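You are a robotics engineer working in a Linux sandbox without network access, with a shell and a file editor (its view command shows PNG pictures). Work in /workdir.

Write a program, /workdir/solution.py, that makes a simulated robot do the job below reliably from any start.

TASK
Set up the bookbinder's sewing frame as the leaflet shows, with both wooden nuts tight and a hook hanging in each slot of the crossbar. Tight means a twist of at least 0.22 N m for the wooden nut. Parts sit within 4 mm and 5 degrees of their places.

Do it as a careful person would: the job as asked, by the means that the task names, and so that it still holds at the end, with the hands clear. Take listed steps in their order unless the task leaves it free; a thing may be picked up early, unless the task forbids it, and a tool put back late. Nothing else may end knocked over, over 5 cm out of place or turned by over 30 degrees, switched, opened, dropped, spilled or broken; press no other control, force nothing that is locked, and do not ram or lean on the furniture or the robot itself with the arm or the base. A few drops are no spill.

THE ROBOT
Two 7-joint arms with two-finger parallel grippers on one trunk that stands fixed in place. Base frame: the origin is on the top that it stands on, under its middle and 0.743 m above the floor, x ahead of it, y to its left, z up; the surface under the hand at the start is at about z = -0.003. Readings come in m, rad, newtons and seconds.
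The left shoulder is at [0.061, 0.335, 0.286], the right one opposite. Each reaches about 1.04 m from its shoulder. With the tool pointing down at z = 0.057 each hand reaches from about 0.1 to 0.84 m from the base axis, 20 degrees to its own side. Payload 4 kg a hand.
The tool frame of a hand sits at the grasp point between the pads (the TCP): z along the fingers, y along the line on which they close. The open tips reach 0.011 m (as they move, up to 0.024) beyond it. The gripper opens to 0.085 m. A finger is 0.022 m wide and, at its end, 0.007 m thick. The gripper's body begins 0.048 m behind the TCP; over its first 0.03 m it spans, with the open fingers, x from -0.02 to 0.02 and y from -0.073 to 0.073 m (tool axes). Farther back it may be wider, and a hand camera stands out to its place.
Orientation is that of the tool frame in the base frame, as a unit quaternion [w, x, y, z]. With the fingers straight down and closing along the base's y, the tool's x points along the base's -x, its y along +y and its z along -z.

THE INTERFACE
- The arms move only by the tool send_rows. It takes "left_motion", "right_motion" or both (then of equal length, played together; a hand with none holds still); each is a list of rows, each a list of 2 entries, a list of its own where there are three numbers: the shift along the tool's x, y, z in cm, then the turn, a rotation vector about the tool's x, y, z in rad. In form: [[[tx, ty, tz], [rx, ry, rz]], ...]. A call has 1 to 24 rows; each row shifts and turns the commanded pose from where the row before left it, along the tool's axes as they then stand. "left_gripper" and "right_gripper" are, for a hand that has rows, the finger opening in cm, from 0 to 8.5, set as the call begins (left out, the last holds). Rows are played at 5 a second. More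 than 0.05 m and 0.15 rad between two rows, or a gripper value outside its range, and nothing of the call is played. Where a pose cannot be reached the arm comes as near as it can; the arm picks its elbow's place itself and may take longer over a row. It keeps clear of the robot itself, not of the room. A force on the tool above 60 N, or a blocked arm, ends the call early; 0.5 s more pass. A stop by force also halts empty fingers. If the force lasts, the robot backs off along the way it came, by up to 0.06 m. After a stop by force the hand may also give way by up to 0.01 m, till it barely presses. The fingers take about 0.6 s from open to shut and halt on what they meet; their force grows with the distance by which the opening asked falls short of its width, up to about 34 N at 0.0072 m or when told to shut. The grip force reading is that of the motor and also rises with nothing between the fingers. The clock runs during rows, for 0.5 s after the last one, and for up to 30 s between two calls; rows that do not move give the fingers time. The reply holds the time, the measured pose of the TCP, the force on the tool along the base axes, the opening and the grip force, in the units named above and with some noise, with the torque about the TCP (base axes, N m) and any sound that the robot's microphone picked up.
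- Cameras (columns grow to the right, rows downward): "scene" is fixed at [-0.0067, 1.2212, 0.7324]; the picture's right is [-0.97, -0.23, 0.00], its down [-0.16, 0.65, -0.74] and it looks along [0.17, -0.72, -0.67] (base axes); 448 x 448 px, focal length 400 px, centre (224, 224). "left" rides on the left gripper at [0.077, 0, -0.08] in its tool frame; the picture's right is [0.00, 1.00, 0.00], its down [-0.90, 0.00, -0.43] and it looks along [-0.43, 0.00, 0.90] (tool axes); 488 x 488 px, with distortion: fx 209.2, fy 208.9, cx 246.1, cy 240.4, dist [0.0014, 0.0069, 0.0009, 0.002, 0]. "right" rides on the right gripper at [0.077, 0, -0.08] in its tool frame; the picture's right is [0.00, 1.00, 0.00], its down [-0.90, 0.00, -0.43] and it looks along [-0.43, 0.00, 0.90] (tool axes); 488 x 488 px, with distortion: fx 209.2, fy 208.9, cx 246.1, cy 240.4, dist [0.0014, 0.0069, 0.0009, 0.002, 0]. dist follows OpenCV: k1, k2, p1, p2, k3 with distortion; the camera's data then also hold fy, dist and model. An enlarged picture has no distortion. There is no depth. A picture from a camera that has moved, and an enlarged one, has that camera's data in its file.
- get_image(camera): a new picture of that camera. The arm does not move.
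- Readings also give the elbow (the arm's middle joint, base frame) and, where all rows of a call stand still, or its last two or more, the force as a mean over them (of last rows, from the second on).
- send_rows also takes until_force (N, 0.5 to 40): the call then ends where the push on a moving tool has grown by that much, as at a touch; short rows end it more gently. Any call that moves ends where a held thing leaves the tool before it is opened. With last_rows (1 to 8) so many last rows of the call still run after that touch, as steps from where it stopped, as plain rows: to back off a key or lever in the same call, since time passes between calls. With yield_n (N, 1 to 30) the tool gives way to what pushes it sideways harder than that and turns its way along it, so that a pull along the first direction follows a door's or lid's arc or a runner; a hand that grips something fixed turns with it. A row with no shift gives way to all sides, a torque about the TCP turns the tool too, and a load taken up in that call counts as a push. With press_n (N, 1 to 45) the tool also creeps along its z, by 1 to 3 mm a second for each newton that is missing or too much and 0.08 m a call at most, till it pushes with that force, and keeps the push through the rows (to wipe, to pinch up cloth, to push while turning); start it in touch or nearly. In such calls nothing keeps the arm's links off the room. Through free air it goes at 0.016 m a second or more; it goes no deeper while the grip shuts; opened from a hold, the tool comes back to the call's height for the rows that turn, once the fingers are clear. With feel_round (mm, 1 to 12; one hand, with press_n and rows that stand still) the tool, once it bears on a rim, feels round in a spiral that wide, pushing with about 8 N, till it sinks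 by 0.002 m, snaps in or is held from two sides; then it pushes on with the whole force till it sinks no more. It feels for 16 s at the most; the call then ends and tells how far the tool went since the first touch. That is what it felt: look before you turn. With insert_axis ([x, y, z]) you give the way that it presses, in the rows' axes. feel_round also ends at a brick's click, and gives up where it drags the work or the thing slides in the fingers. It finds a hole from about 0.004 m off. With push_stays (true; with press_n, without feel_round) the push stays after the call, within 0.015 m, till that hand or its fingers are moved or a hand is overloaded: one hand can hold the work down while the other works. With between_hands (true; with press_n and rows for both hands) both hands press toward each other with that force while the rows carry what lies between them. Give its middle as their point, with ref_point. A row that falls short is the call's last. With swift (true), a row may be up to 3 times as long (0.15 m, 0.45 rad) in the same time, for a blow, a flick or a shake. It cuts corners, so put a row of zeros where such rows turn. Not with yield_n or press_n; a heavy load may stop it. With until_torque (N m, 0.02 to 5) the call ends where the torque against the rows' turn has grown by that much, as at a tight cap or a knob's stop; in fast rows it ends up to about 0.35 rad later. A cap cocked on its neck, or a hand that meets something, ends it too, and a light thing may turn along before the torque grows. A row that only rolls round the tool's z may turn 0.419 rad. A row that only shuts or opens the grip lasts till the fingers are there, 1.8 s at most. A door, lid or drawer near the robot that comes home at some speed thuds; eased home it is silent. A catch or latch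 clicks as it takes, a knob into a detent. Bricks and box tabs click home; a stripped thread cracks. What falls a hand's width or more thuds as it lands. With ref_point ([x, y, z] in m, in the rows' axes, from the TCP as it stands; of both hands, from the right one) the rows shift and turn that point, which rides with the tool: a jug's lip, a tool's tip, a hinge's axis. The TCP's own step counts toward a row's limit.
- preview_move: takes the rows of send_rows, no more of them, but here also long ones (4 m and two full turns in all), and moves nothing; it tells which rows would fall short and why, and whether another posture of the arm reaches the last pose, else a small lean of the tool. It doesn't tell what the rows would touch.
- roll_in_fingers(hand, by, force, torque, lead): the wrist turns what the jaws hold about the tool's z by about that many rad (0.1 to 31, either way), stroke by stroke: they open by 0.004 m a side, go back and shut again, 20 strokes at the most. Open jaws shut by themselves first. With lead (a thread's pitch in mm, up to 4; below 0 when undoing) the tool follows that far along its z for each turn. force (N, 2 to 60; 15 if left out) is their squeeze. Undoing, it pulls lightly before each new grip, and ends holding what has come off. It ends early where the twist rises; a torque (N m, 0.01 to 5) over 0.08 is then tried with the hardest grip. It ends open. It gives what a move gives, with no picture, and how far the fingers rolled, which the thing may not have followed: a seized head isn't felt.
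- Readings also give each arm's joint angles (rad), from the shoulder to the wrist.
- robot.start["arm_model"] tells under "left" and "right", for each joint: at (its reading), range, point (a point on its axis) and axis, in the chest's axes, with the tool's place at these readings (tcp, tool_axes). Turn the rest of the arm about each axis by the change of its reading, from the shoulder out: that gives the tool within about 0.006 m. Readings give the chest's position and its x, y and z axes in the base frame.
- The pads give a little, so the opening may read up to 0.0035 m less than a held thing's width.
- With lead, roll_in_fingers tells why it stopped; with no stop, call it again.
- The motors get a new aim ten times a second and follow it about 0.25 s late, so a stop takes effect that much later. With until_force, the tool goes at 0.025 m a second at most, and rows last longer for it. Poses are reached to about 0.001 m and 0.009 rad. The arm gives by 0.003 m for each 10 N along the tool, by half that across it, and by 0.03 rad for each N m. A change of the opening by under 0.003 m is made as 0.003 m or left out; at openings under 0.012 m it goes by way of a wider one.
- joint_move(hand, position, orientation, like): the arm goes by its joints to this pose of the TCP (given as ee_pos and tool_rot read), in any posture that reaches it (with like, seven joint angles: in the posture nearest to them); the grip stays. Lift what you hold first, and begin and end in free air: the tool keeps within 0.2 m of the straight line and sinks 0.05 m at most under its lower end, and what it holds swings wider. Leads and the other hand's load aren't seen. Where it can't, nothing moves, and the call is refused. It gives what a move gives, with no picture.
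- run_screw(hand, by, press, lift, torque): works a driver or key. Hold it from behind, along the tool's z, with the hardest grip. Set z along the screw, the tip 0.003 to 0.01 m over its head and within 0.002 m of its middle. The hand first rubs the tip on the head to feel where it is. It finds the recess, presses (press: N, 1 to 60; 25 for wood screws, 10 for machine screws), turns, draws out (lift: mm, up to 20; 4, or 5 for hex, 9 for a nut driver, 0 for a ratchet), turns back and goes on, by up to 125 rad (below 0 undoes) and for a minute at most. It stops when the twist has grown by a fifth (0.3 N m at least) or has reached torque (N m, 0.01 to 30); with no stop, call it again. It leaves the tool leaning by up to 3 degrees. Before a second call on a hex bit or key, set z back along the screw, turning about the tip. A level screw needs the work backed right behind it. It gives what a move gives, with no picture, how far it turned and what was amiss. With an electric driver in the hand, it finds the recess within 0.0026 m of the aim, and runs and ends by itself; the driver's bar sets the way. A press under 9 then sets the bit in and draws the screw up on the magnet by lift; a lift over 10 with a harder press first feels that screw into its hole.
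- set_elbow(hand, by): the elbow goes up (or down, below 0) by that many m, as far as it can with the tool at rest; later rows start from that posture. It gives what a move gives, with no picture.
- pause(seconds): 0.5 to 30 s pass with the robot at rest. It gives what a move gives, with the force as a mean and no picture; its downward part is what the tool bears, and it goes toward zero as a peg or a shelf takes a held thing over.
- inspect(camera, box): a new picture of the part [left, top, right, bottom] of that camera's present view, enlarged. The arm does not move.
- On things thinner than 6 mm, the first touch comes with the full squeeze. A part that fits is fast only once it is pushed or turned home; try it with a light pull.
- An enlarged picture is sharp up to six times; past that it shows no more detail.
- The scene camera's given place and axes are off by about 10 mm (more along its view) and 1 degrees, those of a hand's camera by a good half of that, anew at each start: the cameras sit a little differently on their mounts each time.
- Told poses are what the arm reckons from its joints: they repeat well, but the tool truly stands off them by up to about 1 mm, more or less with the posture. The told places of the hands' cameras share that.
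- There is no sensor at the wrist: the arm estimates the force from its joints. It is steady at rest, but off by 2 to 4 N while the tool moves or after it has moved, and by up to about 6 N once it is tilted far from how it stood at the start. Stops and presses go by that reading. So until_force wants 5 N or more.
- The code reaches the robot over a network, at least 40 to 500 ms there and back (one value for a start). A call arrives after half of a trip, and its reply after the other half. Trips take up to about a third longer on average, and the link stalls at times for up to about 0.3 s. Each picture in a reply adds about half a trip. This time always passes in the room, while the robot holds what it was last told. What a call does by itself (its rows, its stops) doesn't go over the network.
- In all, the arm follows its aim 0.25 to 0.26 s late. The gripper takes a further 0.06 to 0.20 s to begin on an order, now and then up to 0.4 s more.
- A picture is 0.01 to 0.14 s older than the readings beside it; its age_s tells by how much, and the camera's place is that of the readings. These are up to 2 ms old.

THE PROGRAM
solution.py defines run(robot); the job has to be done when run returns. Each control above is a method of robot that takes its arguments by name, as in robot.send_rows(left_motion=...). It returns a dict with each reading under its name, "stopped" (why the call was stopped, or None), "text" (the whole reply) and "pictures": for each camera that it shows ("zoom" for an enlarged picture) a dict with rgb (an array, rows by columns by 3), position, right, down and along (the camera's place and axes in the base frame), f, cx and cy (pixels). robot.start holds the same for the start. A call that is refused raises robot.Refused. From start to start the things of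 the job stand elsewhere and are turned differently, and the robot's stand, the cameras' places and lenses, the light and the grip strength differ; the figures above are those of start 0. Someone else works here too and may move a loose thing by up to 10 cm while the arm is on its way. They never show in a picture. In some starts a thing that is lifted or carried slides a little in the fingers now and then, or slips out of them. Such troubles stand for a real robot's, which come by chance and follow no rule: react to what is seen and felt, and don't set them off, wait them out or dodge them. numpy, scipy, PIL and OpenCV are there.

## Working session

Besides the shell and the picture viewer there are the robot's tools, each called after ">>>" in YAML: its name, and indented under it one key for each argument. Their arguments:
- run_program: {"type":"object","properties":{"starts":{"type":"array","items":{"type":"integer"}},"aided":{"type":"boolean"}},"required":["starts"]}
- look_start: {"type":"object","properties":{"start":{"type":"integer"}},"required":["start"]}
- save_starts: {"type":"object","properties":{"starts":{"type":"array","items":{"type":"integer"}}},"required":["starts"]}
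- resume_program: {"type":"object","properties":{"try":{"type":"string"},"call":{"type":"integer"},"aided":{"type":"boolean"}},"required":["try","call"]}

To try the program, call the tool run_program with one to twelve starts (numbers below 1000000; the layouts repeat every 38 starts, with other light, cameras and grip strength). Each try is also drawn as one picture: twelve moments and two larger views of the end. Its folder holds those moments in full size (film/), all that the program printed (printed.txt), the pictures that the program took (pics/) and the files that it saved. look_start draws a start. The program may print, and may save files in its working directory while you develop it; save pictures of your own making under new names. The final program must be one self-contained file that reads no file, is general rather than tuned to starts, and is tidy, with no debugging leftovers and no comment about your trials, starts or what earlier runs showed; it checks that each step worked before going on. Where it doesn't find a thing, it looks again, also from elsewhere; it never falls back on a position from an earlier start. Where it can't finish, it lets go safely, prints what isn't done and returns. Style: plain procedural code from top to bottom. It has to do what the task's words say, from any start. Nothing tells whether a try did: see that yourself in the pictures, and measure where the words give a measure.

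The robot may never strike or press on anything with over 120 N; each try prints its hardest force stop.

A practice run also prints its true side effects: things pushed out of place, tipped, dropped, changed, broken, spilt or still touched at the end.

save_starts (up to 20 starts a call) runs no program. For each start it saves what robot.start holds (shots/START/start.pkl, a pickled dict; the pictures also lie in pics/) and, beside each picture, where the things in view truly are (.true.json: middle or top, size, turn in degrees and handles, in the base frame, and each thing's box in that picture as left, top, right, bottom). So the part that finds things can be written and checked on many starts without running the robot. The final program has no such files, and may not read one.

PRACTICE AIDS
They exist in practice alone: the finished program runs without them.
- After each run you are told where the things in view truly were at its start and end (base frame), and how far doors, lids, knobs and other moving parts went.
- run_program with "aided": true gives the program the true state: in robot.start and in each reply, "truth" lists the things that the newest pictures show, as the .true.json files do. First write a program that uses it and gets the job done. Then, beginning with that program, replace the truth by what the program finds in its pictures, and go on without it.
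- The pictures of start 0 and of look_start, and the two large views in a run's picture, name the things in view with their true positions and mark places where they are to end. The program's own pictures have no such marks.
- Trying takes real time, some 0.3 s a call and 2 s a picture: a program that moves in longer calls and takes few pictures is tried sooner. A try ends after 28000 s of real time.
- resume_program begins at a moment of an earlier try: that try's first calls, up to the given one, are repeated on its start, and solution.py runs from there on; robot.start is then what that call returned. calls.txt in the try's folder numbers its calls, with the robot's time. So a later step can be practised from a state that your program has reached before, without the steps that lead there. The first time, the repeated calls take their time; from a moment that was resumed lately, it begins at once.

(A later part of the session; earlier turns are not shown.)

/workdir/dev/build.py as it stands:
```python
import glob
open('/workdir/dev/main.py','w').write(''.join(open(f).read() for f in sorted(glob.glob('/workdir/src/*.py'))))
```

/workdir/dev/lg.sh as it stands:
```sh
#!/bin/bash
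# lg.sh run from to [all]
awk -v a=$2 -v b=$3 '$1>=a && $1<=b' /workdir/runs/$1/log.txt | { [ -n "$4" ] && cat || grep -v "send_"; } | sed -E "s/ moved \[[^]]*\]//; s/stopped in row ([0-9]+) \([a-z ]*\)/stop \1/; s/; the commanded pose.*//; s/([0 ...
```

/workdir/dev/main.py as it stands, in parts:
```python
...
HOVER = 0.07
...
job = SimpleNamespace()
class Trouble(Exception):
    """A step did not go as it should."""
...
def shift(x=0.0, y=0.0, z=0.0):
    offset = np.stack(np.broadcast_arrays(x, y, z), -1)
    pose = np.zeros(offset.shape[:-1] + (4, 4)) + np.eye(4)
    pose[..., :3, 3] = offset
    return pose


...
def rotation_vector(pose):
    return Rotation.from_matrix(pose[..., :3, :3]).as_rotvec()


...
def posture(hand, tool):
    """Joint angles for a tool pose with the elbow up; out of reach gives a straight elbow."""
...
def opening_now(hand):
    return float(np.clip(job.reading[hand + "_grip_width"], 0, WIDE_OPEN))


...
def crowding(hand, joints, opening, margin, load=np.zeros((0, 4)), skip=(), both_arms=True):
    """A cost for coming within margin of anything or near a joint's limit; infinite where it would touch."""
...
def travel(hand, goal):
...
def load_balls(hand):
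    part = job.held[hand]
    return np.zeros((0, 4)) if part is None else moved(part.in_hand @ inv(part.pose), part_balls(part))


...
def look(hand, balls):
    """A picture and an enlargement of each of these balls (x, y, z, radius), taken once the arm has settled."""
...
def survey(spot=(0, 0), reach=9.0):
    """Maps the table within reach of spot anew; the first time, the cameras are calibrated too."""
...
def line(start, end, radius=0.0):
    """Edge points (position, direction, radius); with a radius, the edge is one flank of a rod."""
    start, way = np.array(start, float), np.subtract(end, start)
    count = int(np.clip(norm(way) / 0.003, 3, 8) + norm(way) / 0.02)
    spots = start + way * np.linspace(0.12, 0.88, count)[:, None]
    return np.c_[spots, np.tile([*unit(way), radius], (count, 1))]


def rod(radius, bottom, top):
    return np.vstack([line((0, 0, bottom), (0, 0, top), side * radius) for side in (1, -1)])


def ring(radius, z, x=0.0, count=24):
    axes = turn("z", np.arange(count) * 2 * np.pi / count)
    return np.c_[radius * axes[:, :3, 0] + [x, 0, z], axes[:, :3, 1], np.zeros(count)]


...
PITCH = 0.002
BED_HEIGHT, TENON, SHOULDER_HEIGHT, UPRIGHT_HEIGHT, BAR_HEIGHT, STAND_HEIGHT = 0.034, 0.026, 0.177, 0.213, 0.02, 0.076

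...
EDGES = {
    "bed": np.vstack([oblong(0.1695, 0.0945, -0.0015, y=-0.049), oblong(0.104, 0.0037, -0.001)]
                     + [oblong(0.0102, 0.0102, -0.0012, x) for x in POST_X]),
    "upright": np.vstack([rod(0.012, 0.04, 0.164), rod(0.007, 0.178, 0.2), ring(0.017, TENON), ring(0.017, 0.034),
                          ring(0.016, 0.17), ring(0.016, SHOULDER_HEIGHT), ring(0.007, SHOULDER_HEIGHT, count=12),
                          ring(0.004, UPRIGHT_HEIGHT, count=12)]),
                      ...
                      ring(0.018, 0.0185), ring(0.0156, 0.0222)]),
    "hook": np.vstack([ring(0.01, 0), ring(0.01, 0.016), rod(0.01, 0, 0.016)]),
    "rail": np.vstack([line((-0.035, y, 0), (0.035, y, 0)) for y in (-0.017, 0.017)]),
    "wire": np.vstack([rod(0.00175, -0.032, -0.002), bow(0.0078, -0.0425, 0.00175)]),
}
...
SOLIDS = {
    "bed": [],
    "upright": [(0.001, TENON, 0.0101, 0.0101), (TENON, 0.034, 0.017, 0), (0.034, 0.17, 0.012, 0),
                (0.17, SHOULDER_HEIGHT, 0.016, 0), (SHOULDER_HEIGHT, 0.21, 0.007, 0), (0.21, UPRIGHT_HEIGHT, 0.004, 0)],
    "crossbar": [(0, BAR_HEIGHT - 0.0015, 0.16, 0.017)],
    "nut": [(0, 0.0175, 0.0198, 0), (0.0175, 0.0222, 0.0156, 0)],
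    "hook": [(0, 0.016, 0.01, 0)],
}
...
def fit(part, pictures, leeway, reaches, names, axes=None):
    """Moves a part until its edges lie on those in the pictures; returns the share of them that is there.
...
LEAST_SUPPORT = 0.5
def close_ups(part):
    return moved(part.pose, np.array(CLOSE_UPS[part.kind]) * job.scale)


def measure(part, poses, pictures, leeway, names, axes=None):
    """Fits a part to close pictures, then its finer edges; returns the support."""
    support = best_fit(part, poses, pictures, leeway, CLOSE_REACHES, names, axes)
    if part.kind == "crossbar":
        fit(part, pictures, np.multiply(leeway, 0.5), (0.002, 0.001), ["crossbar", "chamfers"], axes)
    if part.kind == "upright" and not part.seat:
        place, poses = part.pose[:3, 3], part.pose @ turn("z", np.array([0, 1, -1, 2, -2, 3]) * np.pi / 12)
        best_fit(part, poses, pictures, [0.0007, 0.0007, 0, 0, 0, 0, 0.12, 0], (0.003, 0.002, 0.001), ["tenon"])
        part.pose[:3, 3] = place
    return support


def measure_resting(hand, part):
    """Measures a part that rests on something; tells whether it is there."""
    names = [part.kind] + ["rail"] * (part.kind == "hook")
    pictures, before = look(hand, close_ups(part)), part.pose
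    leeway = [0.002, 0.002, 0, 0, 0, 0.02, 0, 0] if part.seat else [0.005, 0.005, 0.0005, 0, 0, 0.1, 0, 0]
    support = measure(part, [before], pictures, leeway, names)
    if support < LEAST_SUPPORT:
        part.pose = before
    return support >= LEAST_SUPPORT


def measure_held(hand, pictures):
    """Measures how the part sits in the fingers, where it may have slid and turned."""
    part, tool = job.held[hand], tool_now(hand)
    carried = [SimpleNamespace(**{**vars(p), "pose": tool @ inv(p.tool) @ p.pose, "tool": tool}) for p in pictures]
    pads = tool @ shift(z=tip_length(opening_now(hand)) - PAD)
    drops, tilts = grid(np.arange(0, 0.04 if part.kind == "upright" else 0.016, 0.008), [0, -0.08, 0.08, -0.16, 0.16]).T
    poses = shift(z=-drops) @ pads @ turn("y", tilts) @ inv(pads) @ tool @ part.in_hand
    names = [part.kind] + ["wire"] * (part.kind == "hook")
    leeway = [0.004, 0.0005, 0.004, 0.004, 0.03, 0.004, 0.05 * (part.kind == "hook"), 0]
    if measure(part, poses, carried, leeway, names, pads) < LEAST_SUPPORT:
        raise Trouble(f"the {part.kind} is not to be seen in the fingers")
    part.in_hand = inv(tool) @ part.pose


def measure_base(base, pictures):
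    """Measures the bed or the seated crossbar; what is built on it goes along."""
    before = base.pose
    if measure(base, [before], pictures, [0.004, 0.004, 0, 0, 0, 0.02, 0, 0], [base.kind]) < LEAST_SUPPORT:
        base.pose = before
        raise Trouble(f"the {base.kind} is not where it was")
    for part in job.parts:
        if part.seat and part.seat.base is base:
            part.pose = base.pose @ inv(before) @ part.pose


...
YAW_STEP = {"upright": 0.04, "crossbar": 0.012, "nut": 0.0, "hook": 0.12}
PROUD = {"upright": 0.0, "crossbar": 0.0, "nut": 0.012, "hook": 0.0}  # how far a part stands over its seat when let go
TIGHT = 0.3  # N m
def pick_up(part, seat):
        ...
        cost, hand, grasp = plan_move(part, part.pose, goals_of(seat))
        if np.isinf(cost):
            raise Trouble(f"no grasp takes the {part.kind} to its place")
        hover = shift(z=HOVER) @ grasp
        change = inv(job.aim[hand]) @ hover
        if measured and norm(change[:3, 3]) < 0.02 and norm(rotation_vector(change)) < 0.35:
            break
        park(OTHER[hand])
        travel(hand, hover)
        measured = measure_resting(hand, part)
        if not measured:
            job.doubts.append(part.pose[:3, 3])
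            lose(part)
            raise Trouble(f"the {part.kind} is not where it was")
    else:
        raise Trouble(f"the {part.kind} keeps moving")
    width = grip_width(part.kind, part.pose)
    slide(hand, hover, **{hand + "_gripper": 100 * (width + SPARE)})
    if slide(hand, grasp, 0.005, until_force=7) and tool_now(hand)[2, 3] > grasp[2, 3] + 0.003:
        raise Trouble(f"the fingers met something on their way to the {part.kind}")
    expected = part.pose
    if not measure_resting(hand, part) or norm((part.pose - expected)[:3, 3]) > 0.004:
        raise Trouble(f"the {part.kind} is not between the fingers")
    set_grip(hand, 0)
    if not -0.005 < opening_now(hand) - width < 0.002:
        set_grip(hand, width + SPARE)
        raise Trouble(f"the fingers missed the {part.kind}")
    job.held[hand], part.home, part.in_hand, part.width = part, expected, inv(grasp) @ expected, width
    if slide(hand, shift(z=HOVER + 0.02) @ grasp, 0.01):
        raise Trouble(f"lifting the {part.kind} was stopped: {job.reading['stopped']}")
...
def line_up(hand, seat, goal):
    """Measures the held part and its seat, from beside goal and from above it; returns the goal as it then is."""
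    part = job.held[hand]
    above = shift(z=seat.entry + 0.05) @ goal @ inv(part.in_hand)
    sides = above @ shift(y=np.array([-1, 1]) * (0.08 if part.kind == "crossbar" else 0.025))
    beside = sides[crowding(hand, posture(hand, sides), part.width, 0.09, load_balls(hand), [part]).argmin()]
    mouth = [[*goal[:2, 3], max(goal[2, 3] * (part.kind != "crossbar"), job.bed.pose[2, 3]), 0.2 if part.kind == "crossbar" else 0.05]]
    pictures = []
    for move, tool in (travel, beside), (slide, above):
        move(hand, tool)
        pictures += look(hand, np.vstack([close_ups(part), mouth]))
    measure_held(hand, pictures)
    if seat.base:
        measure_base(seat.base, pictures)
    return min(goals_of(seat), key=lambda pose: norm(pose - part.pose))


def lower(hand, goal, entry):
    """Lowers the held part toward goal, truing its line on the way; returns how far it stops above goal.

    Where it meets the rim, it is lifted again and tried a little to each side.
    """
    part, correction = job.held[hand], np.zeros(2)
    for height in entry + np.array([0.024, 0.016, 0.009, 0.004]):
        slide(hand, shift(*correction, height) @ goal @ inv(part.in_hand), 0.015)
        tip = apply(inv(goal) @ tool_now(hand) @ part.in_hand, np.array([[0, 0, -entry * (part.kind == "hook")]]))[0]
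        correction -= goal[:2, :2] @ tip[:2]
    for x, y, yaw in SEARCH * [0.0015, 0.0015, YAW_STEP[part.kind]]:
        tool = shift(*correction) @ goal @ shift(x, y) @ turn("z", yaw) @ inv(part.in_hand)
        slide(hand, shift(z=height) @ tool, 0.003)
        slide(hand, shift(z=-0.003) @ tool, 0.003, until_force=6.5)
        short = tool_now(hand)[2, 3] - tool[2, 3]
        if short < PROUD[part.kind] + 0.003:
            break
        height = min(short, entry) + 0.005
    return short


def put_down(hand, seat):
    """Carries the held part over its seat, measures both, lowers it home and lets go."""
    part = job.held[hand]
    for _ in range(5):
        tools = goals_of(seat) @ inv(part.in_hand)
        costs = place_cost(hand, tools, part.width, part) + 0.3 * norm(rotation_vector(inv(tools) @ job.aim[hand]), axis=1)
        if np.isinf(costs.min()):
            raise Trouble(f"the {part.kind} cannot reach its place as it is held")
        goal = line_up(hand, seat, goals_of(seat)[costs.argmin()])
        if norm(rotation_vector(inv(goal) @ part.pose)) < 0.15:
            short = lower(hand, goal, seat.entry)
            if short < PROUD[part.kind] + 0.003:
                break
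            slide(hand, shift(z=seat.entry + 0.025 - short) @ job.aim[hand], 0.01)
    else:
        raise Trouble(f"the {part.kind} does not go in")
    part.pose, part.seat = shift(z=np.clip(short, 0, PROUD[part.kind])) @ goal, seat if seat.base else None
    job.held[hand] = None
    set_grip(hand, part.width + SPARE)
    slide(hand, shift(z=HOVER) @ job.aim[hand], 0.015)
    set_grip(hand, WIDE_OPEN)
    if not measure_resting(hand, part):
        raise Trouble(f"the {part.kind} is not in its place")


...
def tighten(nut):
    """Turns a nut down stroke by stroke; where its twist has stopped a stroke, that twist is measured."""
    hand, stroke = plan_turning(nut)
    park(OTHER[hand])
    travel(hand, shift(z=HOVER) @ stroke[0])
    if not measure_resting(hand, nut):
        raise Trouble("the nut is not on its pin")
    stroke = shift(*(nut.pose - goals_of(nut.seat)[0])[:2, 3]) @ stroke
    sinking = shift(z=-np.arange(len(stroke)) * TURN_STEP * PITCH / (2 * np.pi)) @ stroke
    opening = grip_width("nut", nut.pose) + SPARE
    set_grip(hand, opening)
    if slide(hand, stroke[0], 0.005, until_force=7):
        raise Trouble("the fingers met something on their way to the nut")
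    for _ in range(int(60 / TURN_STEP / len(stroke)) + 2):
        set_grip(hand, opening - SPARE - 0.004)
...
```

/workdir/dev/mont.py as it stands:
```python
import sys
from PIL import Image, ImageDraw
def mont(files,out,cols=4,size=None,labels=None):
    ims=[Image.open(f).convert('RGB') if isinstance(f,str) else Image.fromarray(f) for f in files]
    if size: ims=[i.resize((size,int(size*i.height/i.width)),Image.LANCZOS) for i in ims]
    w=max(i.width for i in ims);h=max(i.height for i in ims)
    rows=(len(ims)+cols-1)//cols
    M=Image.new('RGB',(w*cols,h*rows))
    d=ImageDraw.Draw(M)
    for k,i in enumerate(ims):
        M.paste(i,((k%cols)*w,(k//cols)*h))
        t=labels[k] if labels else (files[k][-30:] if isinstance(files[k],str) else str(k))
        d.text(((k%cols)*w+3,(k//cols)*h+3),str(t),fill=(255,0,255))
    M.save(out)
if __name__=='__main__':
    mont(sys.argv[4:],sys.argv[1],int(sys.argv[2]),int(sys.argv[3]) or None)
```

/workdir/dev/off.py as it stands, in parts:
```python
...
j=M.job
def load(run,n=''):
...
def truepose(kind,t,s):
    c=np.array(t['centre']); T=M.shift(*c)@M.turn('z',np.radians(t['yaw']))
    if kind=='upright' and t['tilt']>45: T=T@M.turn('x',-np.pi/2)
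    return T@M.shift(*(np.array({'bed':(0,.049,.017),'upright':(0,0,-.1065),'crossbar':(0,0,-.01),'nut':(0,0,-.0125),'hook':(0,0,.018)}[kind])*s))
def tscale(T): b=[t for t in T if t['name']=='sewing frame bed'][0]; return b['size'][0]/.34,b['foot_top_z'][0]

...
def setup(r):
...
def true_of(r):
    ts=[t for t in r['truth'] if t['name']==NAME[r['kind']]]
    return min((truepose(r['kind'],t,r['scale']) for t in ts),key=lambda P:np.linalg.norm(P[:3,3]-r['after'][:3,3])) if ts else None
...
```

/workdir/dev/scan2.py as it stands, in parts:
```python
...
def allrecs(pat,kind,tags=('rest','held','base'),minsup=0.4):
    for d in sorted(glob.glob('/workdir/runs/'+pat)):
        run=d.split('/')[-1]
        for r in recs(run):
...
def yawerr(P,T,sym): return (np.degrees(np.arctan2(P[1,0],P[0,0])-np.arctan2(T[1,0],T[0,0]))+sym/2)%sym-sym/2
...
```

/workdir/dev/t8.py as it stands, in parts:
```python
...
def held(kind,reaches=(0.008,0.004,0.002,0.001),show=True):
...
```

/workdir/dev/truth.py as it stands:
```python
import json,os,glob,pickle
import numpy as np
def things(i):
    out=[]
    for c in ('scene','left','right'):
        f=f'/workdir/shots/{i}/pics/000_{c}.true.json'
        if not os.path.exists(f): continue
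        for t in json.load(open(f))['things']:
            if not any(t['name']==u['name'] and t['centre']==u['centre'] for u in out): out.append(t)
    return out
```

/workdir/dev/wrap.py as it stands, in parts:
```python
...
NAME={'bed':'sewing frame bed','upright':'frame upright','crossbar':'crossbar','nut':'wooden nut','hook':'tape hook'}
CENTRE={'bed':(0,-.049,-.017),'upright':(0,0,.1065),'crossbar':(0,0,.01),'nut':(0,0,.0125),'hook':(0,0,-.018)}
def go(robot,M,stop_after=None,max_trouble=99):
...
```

View /tmp/a.png

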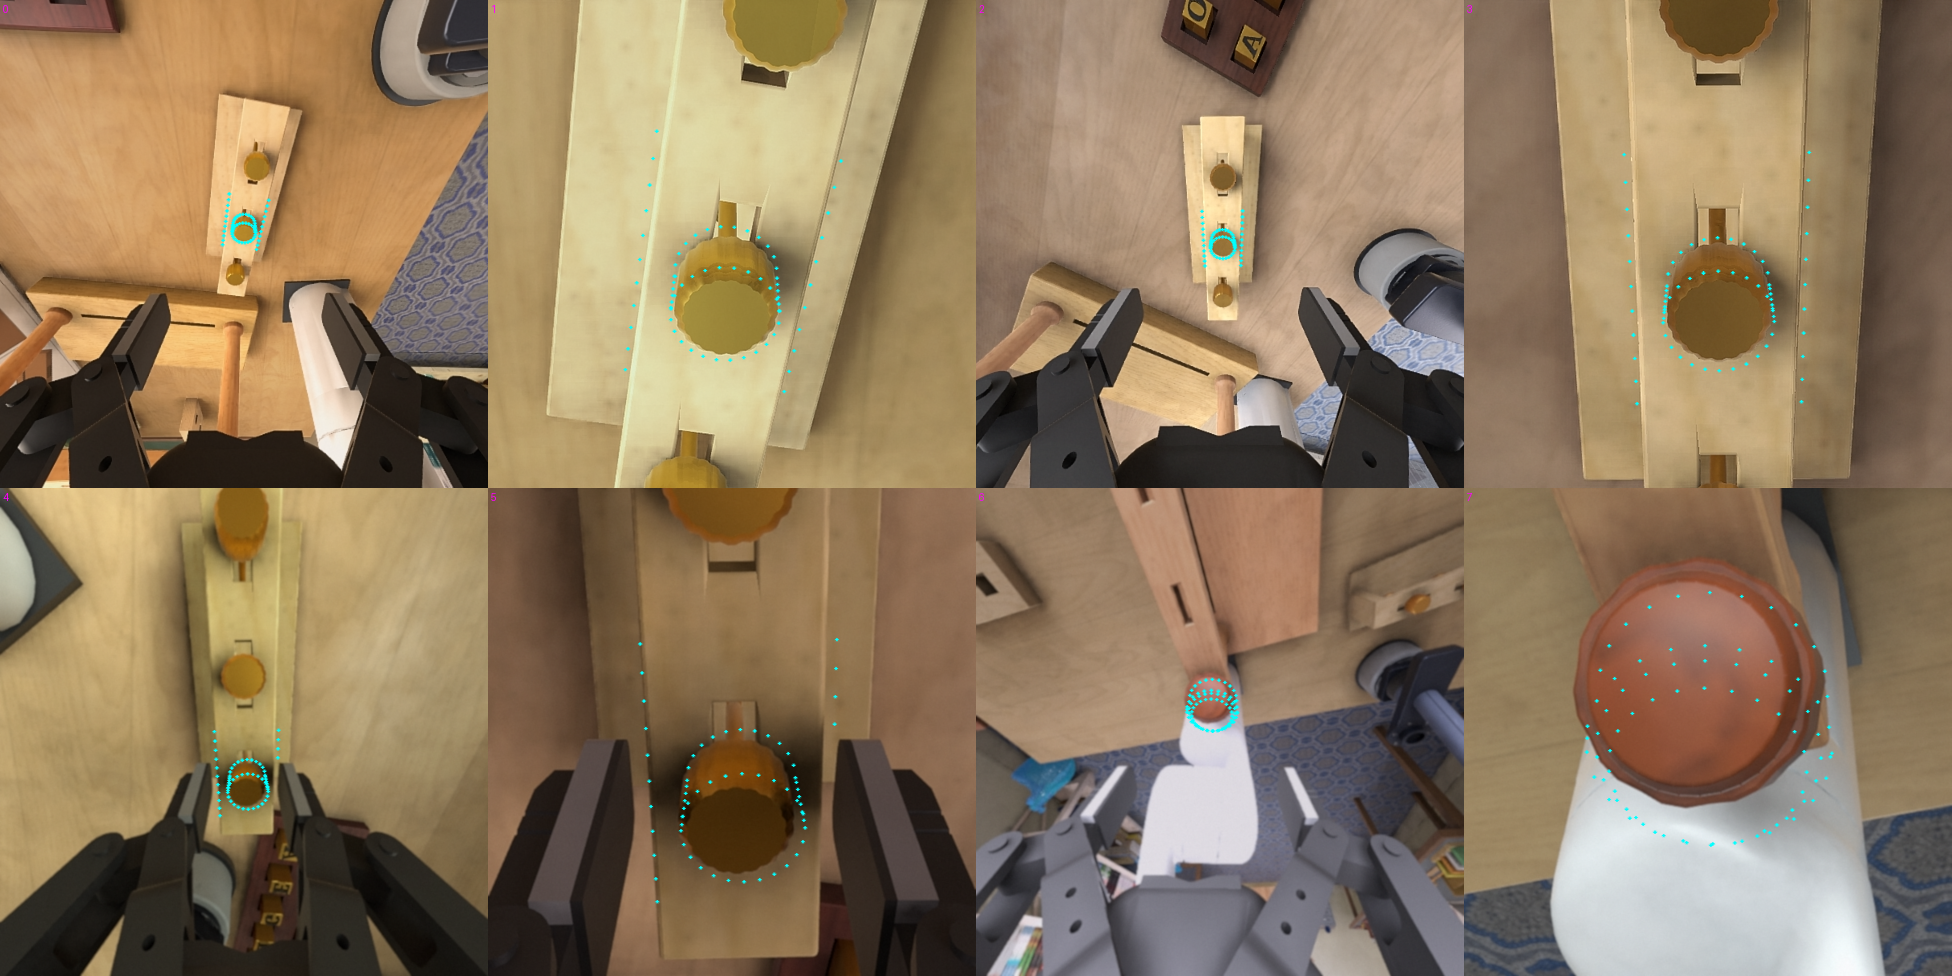

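```bash
cd /workdir && dev/lg.sh 021_start7 0 680 | grep -vE "twist|> " | cut -c1-120; grep -h "stock" runs/02[01]_*/log.txt | cut -c1-100; cd dev; python - <<'E'
from off import *
for d in sorted(glob.glob('/workdir/runs/02[01]_*/survey.pkl')):
    D=pickle.load(open(d,'rb')); s,z=tscale(D['truth']); print(d[14:25],'scale %.4f true %.4f table %.1f true %.1f'%(D['scale'],s,D['table']*1000,z*1000), {h:np.r_[m[:3,3]*1000,M.rotation_vector(m)*1000].round(1) for h,m in D['mount'].items()})
E
```

```text
 198.5 stock scale 1.0853 table -1.7 bed at [302. 243. 17.] err [-0.2 -0.9 0.7] yaw 0.2 tilt 0.0/0
 198.5 found crossbar at [148. 511. 9.] err [-1.4 -1.4 1.2] yaw 0.5 tilt 0.0/0
 198.5 found upright at [ 19. 713. 113.] err [ 0.8 -1.1 0.9] yaw -27.0 tilt 0.0/0
 198.5 found upright at [352. 416. 113.] err [-0.4 -0.4 1.1] yaw -3.0 tilt 0.0/0
 198.5 found nut at [454. 481. 12.] err [-0.6 -1.7 1.3] yaw 0.0 tilt 0.0/0
 198.5 found nut at [138. 762. 11.] err [-1. -2. 0.3] yaw -0.0 tilt 0.0/0
 198.5 found hook at [147. -16. 59.] err [-0.1 1.6 1.2] yaw -0.1 tilt 0.0/0
 198.5 found hook at [143. 40. 59.] err [ 1.7 -1.4 1.2] yaw -3.8 tilt 0.0/0
 198.5 found hook at [152. -78. 61.] err [-1. -0. 3.5] yaw -4.8 tilt 0.0/0
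 242.7 rest upright sup 0.77 at [ 19. 714. 113.] err [ 1.4 -0.3 0.5] yaw 0.2 tilt 0.0/0
 251.0 rest upright sup 0.80 at [ 19. 714. 112.] err [ 1.2 -0.1 -0.1] yaw 0.1 tilt 0.0/0
 256.8 < pick_up left tilt -26
 271.0 held upright sup 0.78 at [446. 298. 199.] err [-0.4 -0.2 -0.8] yaw -0.5 tilt 0.4/0
 271.0 base bed sup 0.90 at [302. 245. 17.] err [-0.5 0.5 0.7] yaw 0.1 tilt 0.0/0
 285.9 < lower short -2.4
 291.6 rest upright sup 0.59 at [451. 297. 123.] err [ 2.6 -0.5 2.6] yaw 0.1 tilt 0.0/0
 297.4 rest upright sup 0.74 at [353. 416. 113.] err [ 0.6 -0.2 0.7] yaw -0.2 tilt 0.0/0
 305.5 rest upright sup 0.77 at [352. 416. 112.] err [ 0. 0.1 -0.3] yaw -0.6 tilt 0.0/0
 311.2 < pick_up left tilt -26
 320.0 held upright sup 0.87 at [153. 298. 198.] err [-1.4 0.1 -1.6] yaw -1.0 tilt 0.3/0
 320.0 base bed sup 0.94 at [302. 244. 17.] err [ 0.4 -0.3 0.7] yaw -0.2 tilt 0.0/0
 335.1 < lower short -2.3
 340.8 rest upright sup 0.67 at [158. 297. 123.] err [ 0.9 -0.4 2.6] yaw -0.2 tilt 0.0/0
 351.5 rest crossbar sup 0.91 at [147. 511. 8.] err [-1.6 -0.5 0.4] yaw 0.5 tilt 0.0/0
 359.1 rest crossbar sup 0.83 at [147. 512. 8.] err [-1.7 -0.4 0.3] yaw 0.6 tilt 0.0/0
 364.8 < pick_up left tilt -26
 379.6 held crossbar sup 0.90 at [303. 297. 299.] err [-1.3 -0. 0. ] yaw -0.3 tilt 0.4/0
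 379.6 base bed sup 0.99 at [303. 244. 17.] err [0.7 0.1 0.7] yaw 0.1 tilt 0.0/0
 392.3 < lower short -2.5
 398.1 rest crossbar sup 0.70 at [303. 297. 210.] err [-0.2 -0.4 2.9] yaw 0.2 tilt 0.0/0
 409.5 rest nut sup 0.62 at [455. 484. 12.] err [-0.2 0.6 0.6] yaw 0.0 tilt 0.0/0
 417.5 rest nut sup 0.74 at [455. 484. 11.] err [-0.4 0.7 0.2] yaw 0.0 tilt 0.0/0
 423.1 < pick_up left tilt -0
 435.3 held nut sup 0.68 at [449. 298. 301.] err [-0.1 0.8 -0.3] yaw 0.3 tilt 1.5/0
 435.3 base crossbar sup 0.77 at [301. 297. 210.] err [-1.8 -0.1 2.9] yaw 0.4 tilt 0.0/0
 445.7 < lower short 7.2
 451.6 rest nut sup 0.64 at [448. 299. 242.] err [ 0.2 0.5 -0.4] yaw 0.4 tilt 0.0/0
 451.6 < plan_turning left tilt 9 n 40
 464.7 rest nut sup 0.66 at [448. 298. 242.] err [-0.3 0.1 -0.4] yaw 0.4 tilt 0.0/0
 631.4 rest nut sup 0.65 at [447. 298. 234.] err [-1.1 -0.7 3.3] yaw 0.4 tilt 0.0/0
 648.4 rest nut sup 0.76 at [139. 764. 11.] err [-0.4 -0.2 -0.2] yaw -0.0 tilt 0.0/0
 656.6 rest nut sup 0.83 at [138. 765. 10.] err [-1. 0.6 -0.8] yaw -0.0 tilt 0.0/0
 662.4 < pick_up left tilt -17
 678.9 held nut sup 0.78 at [153. 296. 301.] err [-2. 0.4 -1.3] yaw 0.3 tilt 1.8/0
 678.9 base crossbar sup 0.70 at [306. 297. 210.] err [ 2.6 -1.4 2.9] yaw -0.2 tilt 0.0/0
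 118.3 stock scale 0.9890 table -2.3 bed at [341. 372.  15.] err [0.5 0.4 0.5] yaw 0.0 tilt 0.0/0
 144.9 stock scale 1.0301 table -0.2 bed at [445. 292.  17.] err [-0.8  1.4  1.3] yaw -0.2 tilt 0.0/
 613.2 stock scale 1.0301 table -0.2 bed at [447. 293.  17.] err [0.8 2.5 1.3] yaw -0.3 tilt 0.0/0
 126.5 stock scale 1.0375 table -2.7 bed at [359. 453.  15.] err [-0.8 -0.5  1. ] yaw 0.4 tilt 0.0/0
 110.9 stock scale 1.0024 table -6.4 bed at [290. 438.  11.] err [-1.2 -1.2  0.7] yaw -0.4 tilt 0.0/
 292.6 stock scale 1.0024 table -6.4 bed at [290. 438.  11.] err [-1.3 -1.4  0.7] yaw -0.5 tilt 0.0/
 121.2 stock scale 1.0312 table -8.3 bed at [352. 447.   9.] err [0.6 0.3 0.3] yaw -0.2 tilt 0.0/0
 144.3 stock scale 1.0370 table -4.5 bed at [329. 313.  13.] err [-0.9  1.9  0.2] yaw -0.0 tilt 0.0/
 111.0 stock scale 0.9896 table -2.2 bed at [341. 372.  15.] err [0.5 0.2 0.6] yaw 0.0 tilt 0.0/0
 819.4 stock scale 0.9896 table -2.2 bed at [342. 372.  15.] err [0.7 0.5 0.6] yaw 0.0 tilt 0.0/0
 865.5 stock scale 0.9896 table -2.2 bed at [342. 372.  15.] err [0.7 0.5 0.6] yaw 0.0 tilt 0.0/0
 916.5 stock scale 0.9896 table -2.2 bed at [342. 372.  15.] err [0.7 0.5 0.6] yaw 0.0 tilt 0.0/0
 101.5 stock scale 1.0483 table -7.2 bed at [442. 311.  11.] err [ 0.3 -1.3  1.7] yaw 0.0 tilt 0.0/0
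 775.9 stock scale 1.0483 table -7.2 bed at [442. 312.  11.] err [ 0.4 -0.3  1.7] yaw 0.2 tilt 0.0/0
 198.5 stock scale 1.0853 table -1.7 bed at [302. 243.  17.] err [-0.2 -0.9  0.7] yaw 0.2 tilt 0.0/0
 155.1 stock scale 1.0377 table -1.6 bed at [305. 287.  16.] err [ 0.7 -1.1  1. ] yaw -0.2 tilt 0.0/
 891.9 stock scale 1.0377 table -1.6 bed at [305. 287.  16.] err [ 0.6 -1.4  1. ] yaw -0.2 tilt 0.0/
 952.9 stock scale 1.0377 table -1.6 bed at [305. 287.  16.] err [ 0.6 -1.4  1. ] yaw -0.2 tilt 0.0/
1029.9 stock scale 1.0377 table -1.6 bed at [305. 287.  16.] err [ 0.6 -1.4  1. ] yaw -0.2 tilt 0.0/
020_start0/ scale 0.9890 true 0.9882 table -2.3 true -3.0 {'left': array([ 0.4, -5.5, -1.3,  6.3, -4.3,  8.3]), 'right': array([-1. , -3.9, -0.1,  7.2, -0.5, -0.2])}
020_start1/ scale 1.0301 true 1.0324 table -0.2 true -1.0 {'left': array([ -2. ,  -1.8,  -4.1, -18.3,  12.5,  -5.3]), 'right': array([-4.8,  0.6, 14.8,  8.9,  0.9, -2.7])}
020_start2/ scale 1.0375 true 1.0382 table -2.7 true -4.0 {'left': array([ 0.5, -1.4, 11.2, -1.3, -9.8,  4. ]), 'right': array([-2.1, -2.8,  0.8, -6.7,  2. ,  4.3])}
020_start3/ scale 1.0024 true 1.0029 table -6.4 true -7.0 {'left': array([-0.3, -6.7, -4.7, -4.2, -4.3, -3.9]), 'right': array([ 3.4, -4.2,  6. ,  2.4, -3.2, -1.1])}
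020_start5/ scale 1.0312 true 1.0294 table -8.3 true -9.0 {'left': array([  5.6,   1.6, -13.3,  -7.6,   0.2,   4.5]), 'right': array([-2.9,  1.7,  5.2,  3. , -2.6, -2.2])}
020_start6/ scale 1.0370 true 1.0353 table -4.5 true -5.0 {'left': array([ 0.1, -2.9, -8.9,  6.2,  0.7,  8.3]), 'right': array([ 3. , -1.1,  1.9,  0.2, -5.4,  0.5])}
021_start0/ scale 0.9896 true 0.9882 table -2.2 true -3.0 {'left': array([ 0.6, -5.3, -1.8,  6.3, -4.6,  8. ]), 'right': array([-1. , -3.9,  0.1,  7. , -0.6, -0.3])}
021_start11 scale 1.0483 true 1.0471 table -7.2 true -8.0 {'left': array([-1. , -1.7,  7.6,  1. ,  9.1, -2.3]), 'right': array([-2.7, -1.7,  1.1, -1.3,  4.6,  0.8])}
021_start7/ scale 1.0853 true 1.0794 table -1.7 true -3.0 {'left': array([  9.3,  -1.1, -10.5,  -3.8,  -5.2,  -6.1]), 'right': array([ -1.8,  -2.6, -18.6,  -5.1,  11. ,  -6.4])}
021_start8/ scale 1.0377 true 1.0382 table -1.6 true -2.0 {'left': array([ 0.7, -1.3,  1.6, 16.6,  0. ,  6.1]), 'right': array([ -1.9,   3.6,  -0.5, -19.1,  -3.9,   8.2])}
```

```bash
cd /workdir/dev; cat > scan4.py <<'E'
from scan2 import *
from main import oblong,ring,rod,line
def opt(R,kind,build,x0,steps,leeway,names,rounds=2):
    S=[]
    def score(x,show=False):
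        build(*x); v=[]
        for r in R:
            if 'pp' not in r: r['pp']=setup(r); r['st']=(j.parts,j.held)
            part,pics=r['pp']; j.scale=r['scale']; j.parts,j.held=r['st']; T=true_of(r); part.pose=T.copy()
            s=M.fit(part,pics,leeway,(.003,.002,.001,.0007),names); v.append((s,*((part.pose-T)[:3,3]*1000),yawerr(part.pose,T,180)))
        v=np.array(v)
        if show: print(v.round(2))
        return v[:,0].mean()
    x=np.array(x0,float); best=score(x)
    for _ in range(rounds):
        for i in range(len(x)):
            for d in (1,-1):
                while True:
                    y=x.copy(); y[i]+=d*steps[i]; s=score(y)
                    if s>best: x,best=y,s
                    else: break
        print(x,best)
    score(x,True)
if __name__=='__main__':
    R=list(allrecs('021_*','hook',minsup=.3)); print([(t['size'],t['foot_top_z'],r['scale'].round(3)) for r in R[::3] for t in r['truth'] if t['name'] in('tape hook','hook stand')][::2])
    def build(r0,z0,r1,rt,zt,w,zr):
        M.EDGES['hook']=np.vstack([ring(r0,z0),ring(rt,zt),rod(r1,0,.015)]); M.SOLIDS['hook']=[(z0,.015,min(r0,r1),0),(.015,zt,rt,0)]
        M.EDGES['rail']=np.vstack([line((-.035,y,zr),(.035,y,zr)) for y in (-w,w)])
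    opt(R,'hook',build,[.0095,.001,.0095,.0087,.016,.015,-.001],[.0002,.0005,.0002,.0002,.0005,.0002,.0005],[.003,.003,.0005,0,0,.05,0,0],['hook','rail'])
E
python scan4.py
```

```text
[([0.02, 0.019, 0.068], [0.019, 0.087], 0.99), ([0.02, 0.019, 0.068], [0.019, 0.087], 0.99), ([0.021, 0.02, 0.072], [0.015, 0.087], 1.048), ([0.021, 0.02, 0.072], [0.015, 0.087], 1.048), ([0.021, 0.02, 0.072], [0.015, 0.087], 1.048), ([0.021, 0.02, 0.072], [0.015, 0.087], 1.048), ([0.021, 0.02, 0.071], [0.021, 0.092], 1.038), ([0.021, 0.02, 0.071], [0.021, 0.092], 1.038)]
[ 0.0093 -0.0005  0.0095  0.0085  0.0155  0.015  -0.001 ] 0.6460191981931113
[ 0.0093 -0.0005  0.0095  0.0083  0.015   0.0156 -0.0005] 0.7769057029926596
[[ 0.83 -0.18  1.79 -0.35 -0.02]
 [ 0.79  0.3   1.68 -0.46  0.01]
 [ 0.67 -0.48  0.84  0.06  0.62]
 [ 0.68 -1.31 -0.72  0.24 -0.11]
 [ 0.84 -0.8   0.19  0.27  0.42]
 [ 0.72 -0.95 -0.58  0.23 -0.  ]
 [ 0.83 -0.89 -0.03  0.03 -0.09]
 [ 0.81 -0.81  0.07  0.07 -0.06]
 [ 0.73  0.09 -0.18  0.11 -1.22]
 [ 0.8  -0.16  0.67 -0.11 -0.43]
 [ 0.84  0.03  0.95 -0.33 -0.41]]
```

```bash
cd /workdir && python - <<'E'
p='src/c_parts.py'; s=open(p).read()
s=s.replace('''    "hook": np.vstack([ring(0.01, 0), ring(0.01, 0.016), rod(0.01, 0, 0.016)]),
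    "rail": np.vstack([line((-0.035, y, 0), (0.035, y, 0)) for y in (-0.017, 0.017)]),
''','''    "hook": np.vstack([ring(0.0093, 0), ring(0.0084, 0.0155), rod(0.0095, 0, 0.015)]),
    "rail": np.vstack([line((-0.035, y, 0), (0.035, y, 0)) for y in (-0.0156, 0.0156)]),
''')
s=s.replace('"hook": [(0, 0.016, 0.01, 0)]','"hook": [(0, 0.014, 0.0093, 0), (0.014, 0.0155, 0.0084, 0)]').replace('0.02, 0.076','0.02, 0.075')
open(p,'w').write(s)

p='src/f_do.py'; s=open(p).read()
s=s.replace('''def measure(part, poses''','''def look_twice(hand, tool, balls):
    """Goes beside a tool pose and then to it; returns pictures of balls and of the held part from both places."""
    part, pictures = job.held[hand], []
    sides = tool @ shift(y=np.array([-0.07, 0.07]))
    cost = crowding(hand, posture(hand, sides), opening_now(hand), 0.06, load_balls(hand), [part])
    cost[np.abs(posture(hand, sides) - posture(hand, tool)).max(1) > 1] = np.inf
    for move, pose in (travel, sides[cost.argmin()] if np.isfinite(cost.min()) else tool), (slide, tool):
        move(hand, pose)
        pictures += look(hand, np.vstack([close_ups(part), balls]) if part else balls)
    return pictures


def measure(part, poses''')
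a=s.index('def measure_resting('); b=s.index('def measure_held(')
s=s[:a]+'''def measure_resting(part, pictures, rise=0.003):
    """Measures a part that rests on something; tells whether it is there."""
    names, before = [part.kind] + ["rail"] * (part.kind == "hook" and not part.seat), part.pose
    support = measure(part, [before], pictures, [0.005, 0.005, rise, 0, 0, 0.02 if part.seat else 0.1, 0, 0], names)
    if support < LEAST_SUPPORT:
        part.pose = before
    return support >= LEAST_SUPPORT


'''+s[b:]
s=s.replace("[0.004, 0.004, 0, 0, 0, 0.02, 0, 0], [base.kind])","[0.004, 0.004, 0.002, 0, 0, 0.02, 0, 0], [base.kind])")
s=s.replace('''        travel(hand, hover)
        measured = measure_resting(hand, part)
''','''        measured = measure_resting(part, look_twice(hand, hover, close_ups(part)))
''')
s=s.replace("if not measure_resting(hand, part) or norm","if not measure_resting(part, look(hand, close_ups(part)), 0) or norm")
a=s.index('    sides = above @'); b=s.index('    measure_held(hand, pictures)\n    if seat.base')
s=s[:a]+'''    mouth = [*goal[:2, 3], seat.base.pose[2, 3] if seat.base is job.bed else goal[2, 3], 0.2 if part.kind == "crossbar" else 0.05]
    pictures = look_twice(hand, above, [mouth])
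'''+s[b:]
s=s.replace('''    if not measure_resting(hand, part):
        raise Trouble(f"the {part.kind} is not in its place")''','''    if not measure_resting(part, look_twice(hand, job.aim[hand], close_ups(part))):
        raise Trouble(f"the {part.kind} is not in its place")''')
s=s.replace('''    travel(hand, shift(z=HOVER) @ stroke[0])
    if not measure_resting(hand, nut):''','''    if not measure_resting(nut, look_twice(hand, shift(z=HOVER) @ stroke[0], close_ups(nut))):''')
s=s.replace("    measure_resting(hand, nut)\n","    measure_resting(nut, look_twice(hand, job.aim[hand], close_ups(nut)))\n")
s=s.replace('"nut": 0.012, "hook": 0.0}','"nut": 0.0115, "hook": 0.0}')
s=s.replace("short < PROUD[part.kind] + 0.003","short < PROUD[part.kind] * job.scale + 0.003")
open(p,'w').write(s)
E
sed -i "s/'hook':(0,0,-.018)/'hook':(0,0,-.0185)/" dev/wrap.py; sed -i "s/'hook':(0,0,.018)/'hook':(0,0,.0185)/" dev/off.py
python dev/build.py; grep -n "measure_resting" dev/main.py
```

```text
1062:def measure_resting(part, pictures, rise=0.003):
1123:        measured = measure_resting(part, look_twice(hand, hover, close_ups(part)))
1135:    if not measure_resting(part, look(hand, close_ups(part)), 0) or norm((part.pose - expected)[:3, 3]) > 0.004:
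1201:    if not measure_resting(part, look_twice(hand, job.aim[hand], close_ups(part))):
1218:    if not measure_resting(nut, look_twice(hand, shift(z=HOVER) @ stroke[0], close_ups(nut))):
1239:    measure_resting(nut, look_twice(hand, job.aim[hand], close_ups(nut)))
```

>>> run_program:
  starts: [7,9,12,15,16]
  aided: true

```text
start 7: the program ran to its end; ended at 1260 s after 708 calls; force stops 0; side effects: none; picture: runs/022_start7/film.png
truly, at the start (base frame, m): sewing frame bed middle [0.302, 0.244, 0.016], turned 0.0 degrees; frame upright middle [0.018, 0.714, 0.112], turned -153.0 degrees; frame upright middle [0.352, 0.416, 0.112], turned 3.0 degrees; crossbar middle [0.149, 0.512, 0.008], turned 6.0 degrees; tape hook middle [0.141, 0.041, 0.058], turned -84.0 degrees; tape hook middle [0.147, -0.018, 0.058], turned -84.0 degrees; tape hook middle [0.153, -0.078, 0.058], turned -84.0 degrees; wooden nut middle [0.139, 0.764, 0.011], turned 165.0 degrees; wooden nut middle [0.455, 0.483, 0.011], turned -10.0 degrees; leaflet middle [0.602, -0.521, 0.127], turned -91.0 degrees; letter y type middle [0.32, -0.353, 0.014], turned -91.0 degrees; letter t type middle [0.321, -0.31, 0.014], turned -91.0 degrees; letter r type middle [0.322, -0.266, 0.014], turned -91.0 degrees; letter p type middle [0.323, -0.223, 0.014], turned -91.0 degrees; type case middle [0.297, -0.266, 0.003], turned -91.0 degrees; upright stand middle [0.308, 0.649, 0.015], turned -91.0 degrees
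truly, at the end (base frame, m): sewing frame bed middle [0.302, 0.244, 0.016], turned 0.0 degrees; frame upright middle [0.448, 0.298, 0.12], turned 179.0 degrees; frame upright middle [0.156, 0.298, 0.12], turned -1.0 degrees; crossbar middle [0.303, 0.298, 0.207], turned 0.0 degrees; tape hook middle [0.241, 0.296, 0.197], turned 1.0 degrees; tape hook middle [0.306, 0.297, 0.197], turned -1.0 degrees; tape hook middle [0.375, 0.297, 0.197], turned 0.0 degrees; wooden nut middle [0.156, 0.298, 0.231], turned -149.0 degrees; wooden nut middle [0.448, 0.298, 0.231], turned -179.0 degrees

start 9: the program ran to its end; ended at 1182 s after 627 calls; force stops 0; side effects: none; picture: runs/022_start9/film.png
truly, at the start (base frame, m): 
truly, at the end (base frame, m): sewing frame bed middle [0.433, 0.295, 0.013], turned 49.0 degrees; frame upright middle [0.305, 0.225, 0.111], turned 140.0 degrees; frame upright middle [0.484, 0.431, 0.111], turned 48.0 degrees; crossbar middle [0.394, 0.328, 0.191], turned -131.0 degrees; tape hook middle [0.393, 0.326, 0.182], turned -132.0 degrees; tape hook middle [0.438, 0.378, 0.182], turned -131.0 degrees; tape hook middle [0.351, 0.278, 0.182], turned -125.0 degrees; wooden nut middle [0.305, 0.225, 0.214], turned -5.0 degrees; wooden nut middle [0.484, 0.431, 0.214], turned 24.0 degrees

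start 12: the program ran to its end; ended at 1014 s after 558 calls; force stops 0; side effects: none; picture: runs/022_start12/film.png
truly, at the start (base frame, m): sewing frame bed middle [0.373, 0.323, 0.01], turned -35.0 degrees; frame upright middle [0.547, 0.596, 0.102], turned 12.0 degrees; frame upright middle [0.835, 0.555, 0.102], turned -29.0 degrees; crossbar middle [0.565, 0.428, 0.003], turned -39.0 degrees; tape hook middle [0.356, 0.083, 0.051], turned -162.0 degrees; tape hook middle [0.302, 0.065, 0.051], turned -162.0 degrees; tape hook middle [0.248, 0.047, 0.051], turned -162.0 degrees; wooden nut middle [0.339, 0.562, 0.005], turned -86.0 degrees; wooden nut middle [0.577, 0.769, 0.005], turned 15.0 degrees; hook stand middle [0.302, 0.065, 0.032], turned -162.0 degrees; letter o type middle [0.189, -0.034, 0.011], turned -130.0 degrees; letter a type middle [0.146, 0.002, 0.011], turned -130.0 degrees; letter p type middle [0.157, -0.072, 0.011], turned -130.0 degrees; letter e type middle [0.114, -0.036, 0.011], turned -130.0 degrees; letter r type middle [0.125, -0.11, 0.011], turned -130.0 degrees; upright stand middle [0.688, 0.612, 0.009], turned 50.0 degrees
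truly, at the end (base frame, m): sewing frame bed middle [0.373, 0.323, 0.01], turned -35.0 degrees; frame upright middle [0.29, 0.445, 0.11], turned 54.0 degrees; frame upright middle [0.517, 0.284, 0.11], turned -36.0 degrees; crossbar middle [0.403, 0.365, 0.192], turned -35.0 degrees; tape hook middle [0.348, 0.405, 0.183], turned 146.0 degrees; tape hook middle [0.458, 0.328, 0.183], turned 145.0 degrees; tape hook middle [0.406, 0.363, 0.183], turned 145.0 degrees; wooden nut middle [0.29, 0.445, 0.216], turned 102.0 degrees; wooden nut middle [0.517, 0.284, 0.216], turned -156.0 degrees; leaflet middle [0.18, -0.482, 0.126], turned -130.0 degrees

start 15: the program ran to its end; ended at 1547 s after 943 calls; force stops 0; side effects: sf hook0 is still touched; picture: runs/022_start15/film.png
truly, at the start (base frame, m): sewing frame bed middle [0.292, -0.118, 0.012], turned 1.0 degrees; frame upright middle [0.216, 0.043, 0.108], turned -42.0 degrees; frame upright middle [0.13, 0.037, 0.108], turned 127.0 degrees; crossbar middle [0.357, 0.149, 0.005], turned 3.0 degrees; tape hook middle [0.228, -0.308, 0.055], turned -75.0 degrees; tape hook middle [0.243, -0.365, 0.055], turned -75.0 degrees; tape hook middle [0.259, -0.422, 0.055], turned -75.0 degrees; wooden nut middle [0.183, 0.392, 0.007], turned 61.0 degrees; wooden nut middle [0.226, 0.278, 0.007], turned -159.0 degrees; letter o type middle [0.37, -0.514, 0.013], turned -88.0 degrees; letter p type middle [0.372, -0.563, 0.013], turned -88.0 degrees; letter a type middle [0.315, -0.517, 0.013], turned -88.0 degrees; letter e type middle [0.317, -0.565, 0.013], turned -88.0 degrees; letter r type middle [0.374, -0.612, 0.013], turned -88.0 degrees; hook stand middle [0.243, -0.365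, 0.035], turned -75.0 degrees; leaflet middle [0.667, -0.059, 0.132], turned -88.0 degrees
truly, at the end (base frame, m): sewing frame bed middle [0.292, -0.118, 0.012], turned 1.0 degrees; frame upright middle [0.146, -0.066, 0.117], turned -89.0 degrees; frame upright middle [0.437, -0.062, 0.117], turned -180.0 degrees; crossbar middle [0.293, -0.065, 0.203], turned 1.0 degrees; tape hook middle [0.233, -0.065, 0.274], turned -123.0 degrees; tape hook middle [0.363, -0.065, 0.193], turned 2.0 degrees; tape hook middle [0.295, -0.065, 0.193], turned -8.0 degrees; wooden nut middle [0.146, -0.066, 0.227], turned -163.0 degrees; wooden nut middle [0.437, -0.062, 0.227], turned -60.0 degrees; hook stand middle [0.243, -0.365, 0.035], turned -75.0 degrees
Trouble: the nut is not where it was
Trouble: the hook does not go in
Trouble: the hook does not go in
Trouble: the hook does not go in
stopped by the wrapper

start 16: the program ran to its end; ended at 1008 s after 561 calls; force stops 0; side effects: none; picture: runs/022_start16/film.png
truly, at the start (base frame, m): sewing frame bed middle [0.502, 0.363, 0.009], turned -132.0 degrees; frame upright middle [0.384, 0.496, 0.092], turned 162.0 degrees; frame upright middle [0.66, 0.773, 0.092], turned -160.0 degrees; crossbar middle [0.678, 0.506, 0.003], turned -45.0 degrees; tape hook middle [0.267, 0.221, 0.046], turned -149.0 degrees; tape hook middle [0.223, 0.194, 0.046], turned -149.0 degrees; tape hook middle [0.18, 0.168, 0.046], turned -149.0 degrees; wooden nut middle [0.819, 0.71, 0.005], turned -94.0 degrees; wooden nut middle [0.683, 0.619, 0.005], turned -133.0 degrees; letter o type middle [0.212, -0.031, 0.011], turned -134.0 degrees; letter a type middle [0.175, 0.004, 0.011], turned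 -134.0 degrees; letter p type middle [0.181, -0.064, 0.011], turned -134.0 degrees; letter e type middle [0.144, -0.029, 0.011], turned -134.0 degrees; hook stand middle [0.223, 0.194, 0.028], turned -149.0 degrees; letter r type middle [0.15, -0.097, 0.011], turned -134.0 degrees; letter g type middle [0.113, -0.062, 0.011], turned -134.0 degrees
truly, at the end (base frame, m): sewing frame bed middle [0.502, 0.363, 0.009], turned -132.0 degrees; frame upright middle [0.62, 0.425, 0.099], turned 137.0 degrees; frame upright middle [0.452, 0.239, 0.099], turned -132.0 degrees; crossbar middle [0.536, 0.333, 0.173], turned -132.0 degrees; tape hook middle [0.5, 0.293, 0.164], turned -131.0 degrees; tape hook middle [0.539, 0.336, 0.164], turned -131.0 degrees; tape hook middle [0.572, 0.371, 0.164], turned 48.0 degrees; wooden nut middle [0.62, 0.425, 0.194], turned -51.0 degrees; wooden nut middle [0.452, 0.239, 0.194], turned -153.0 degrees; leaflet middle [0.182, -0.473, 0.117], turned -134.0 degrees
```

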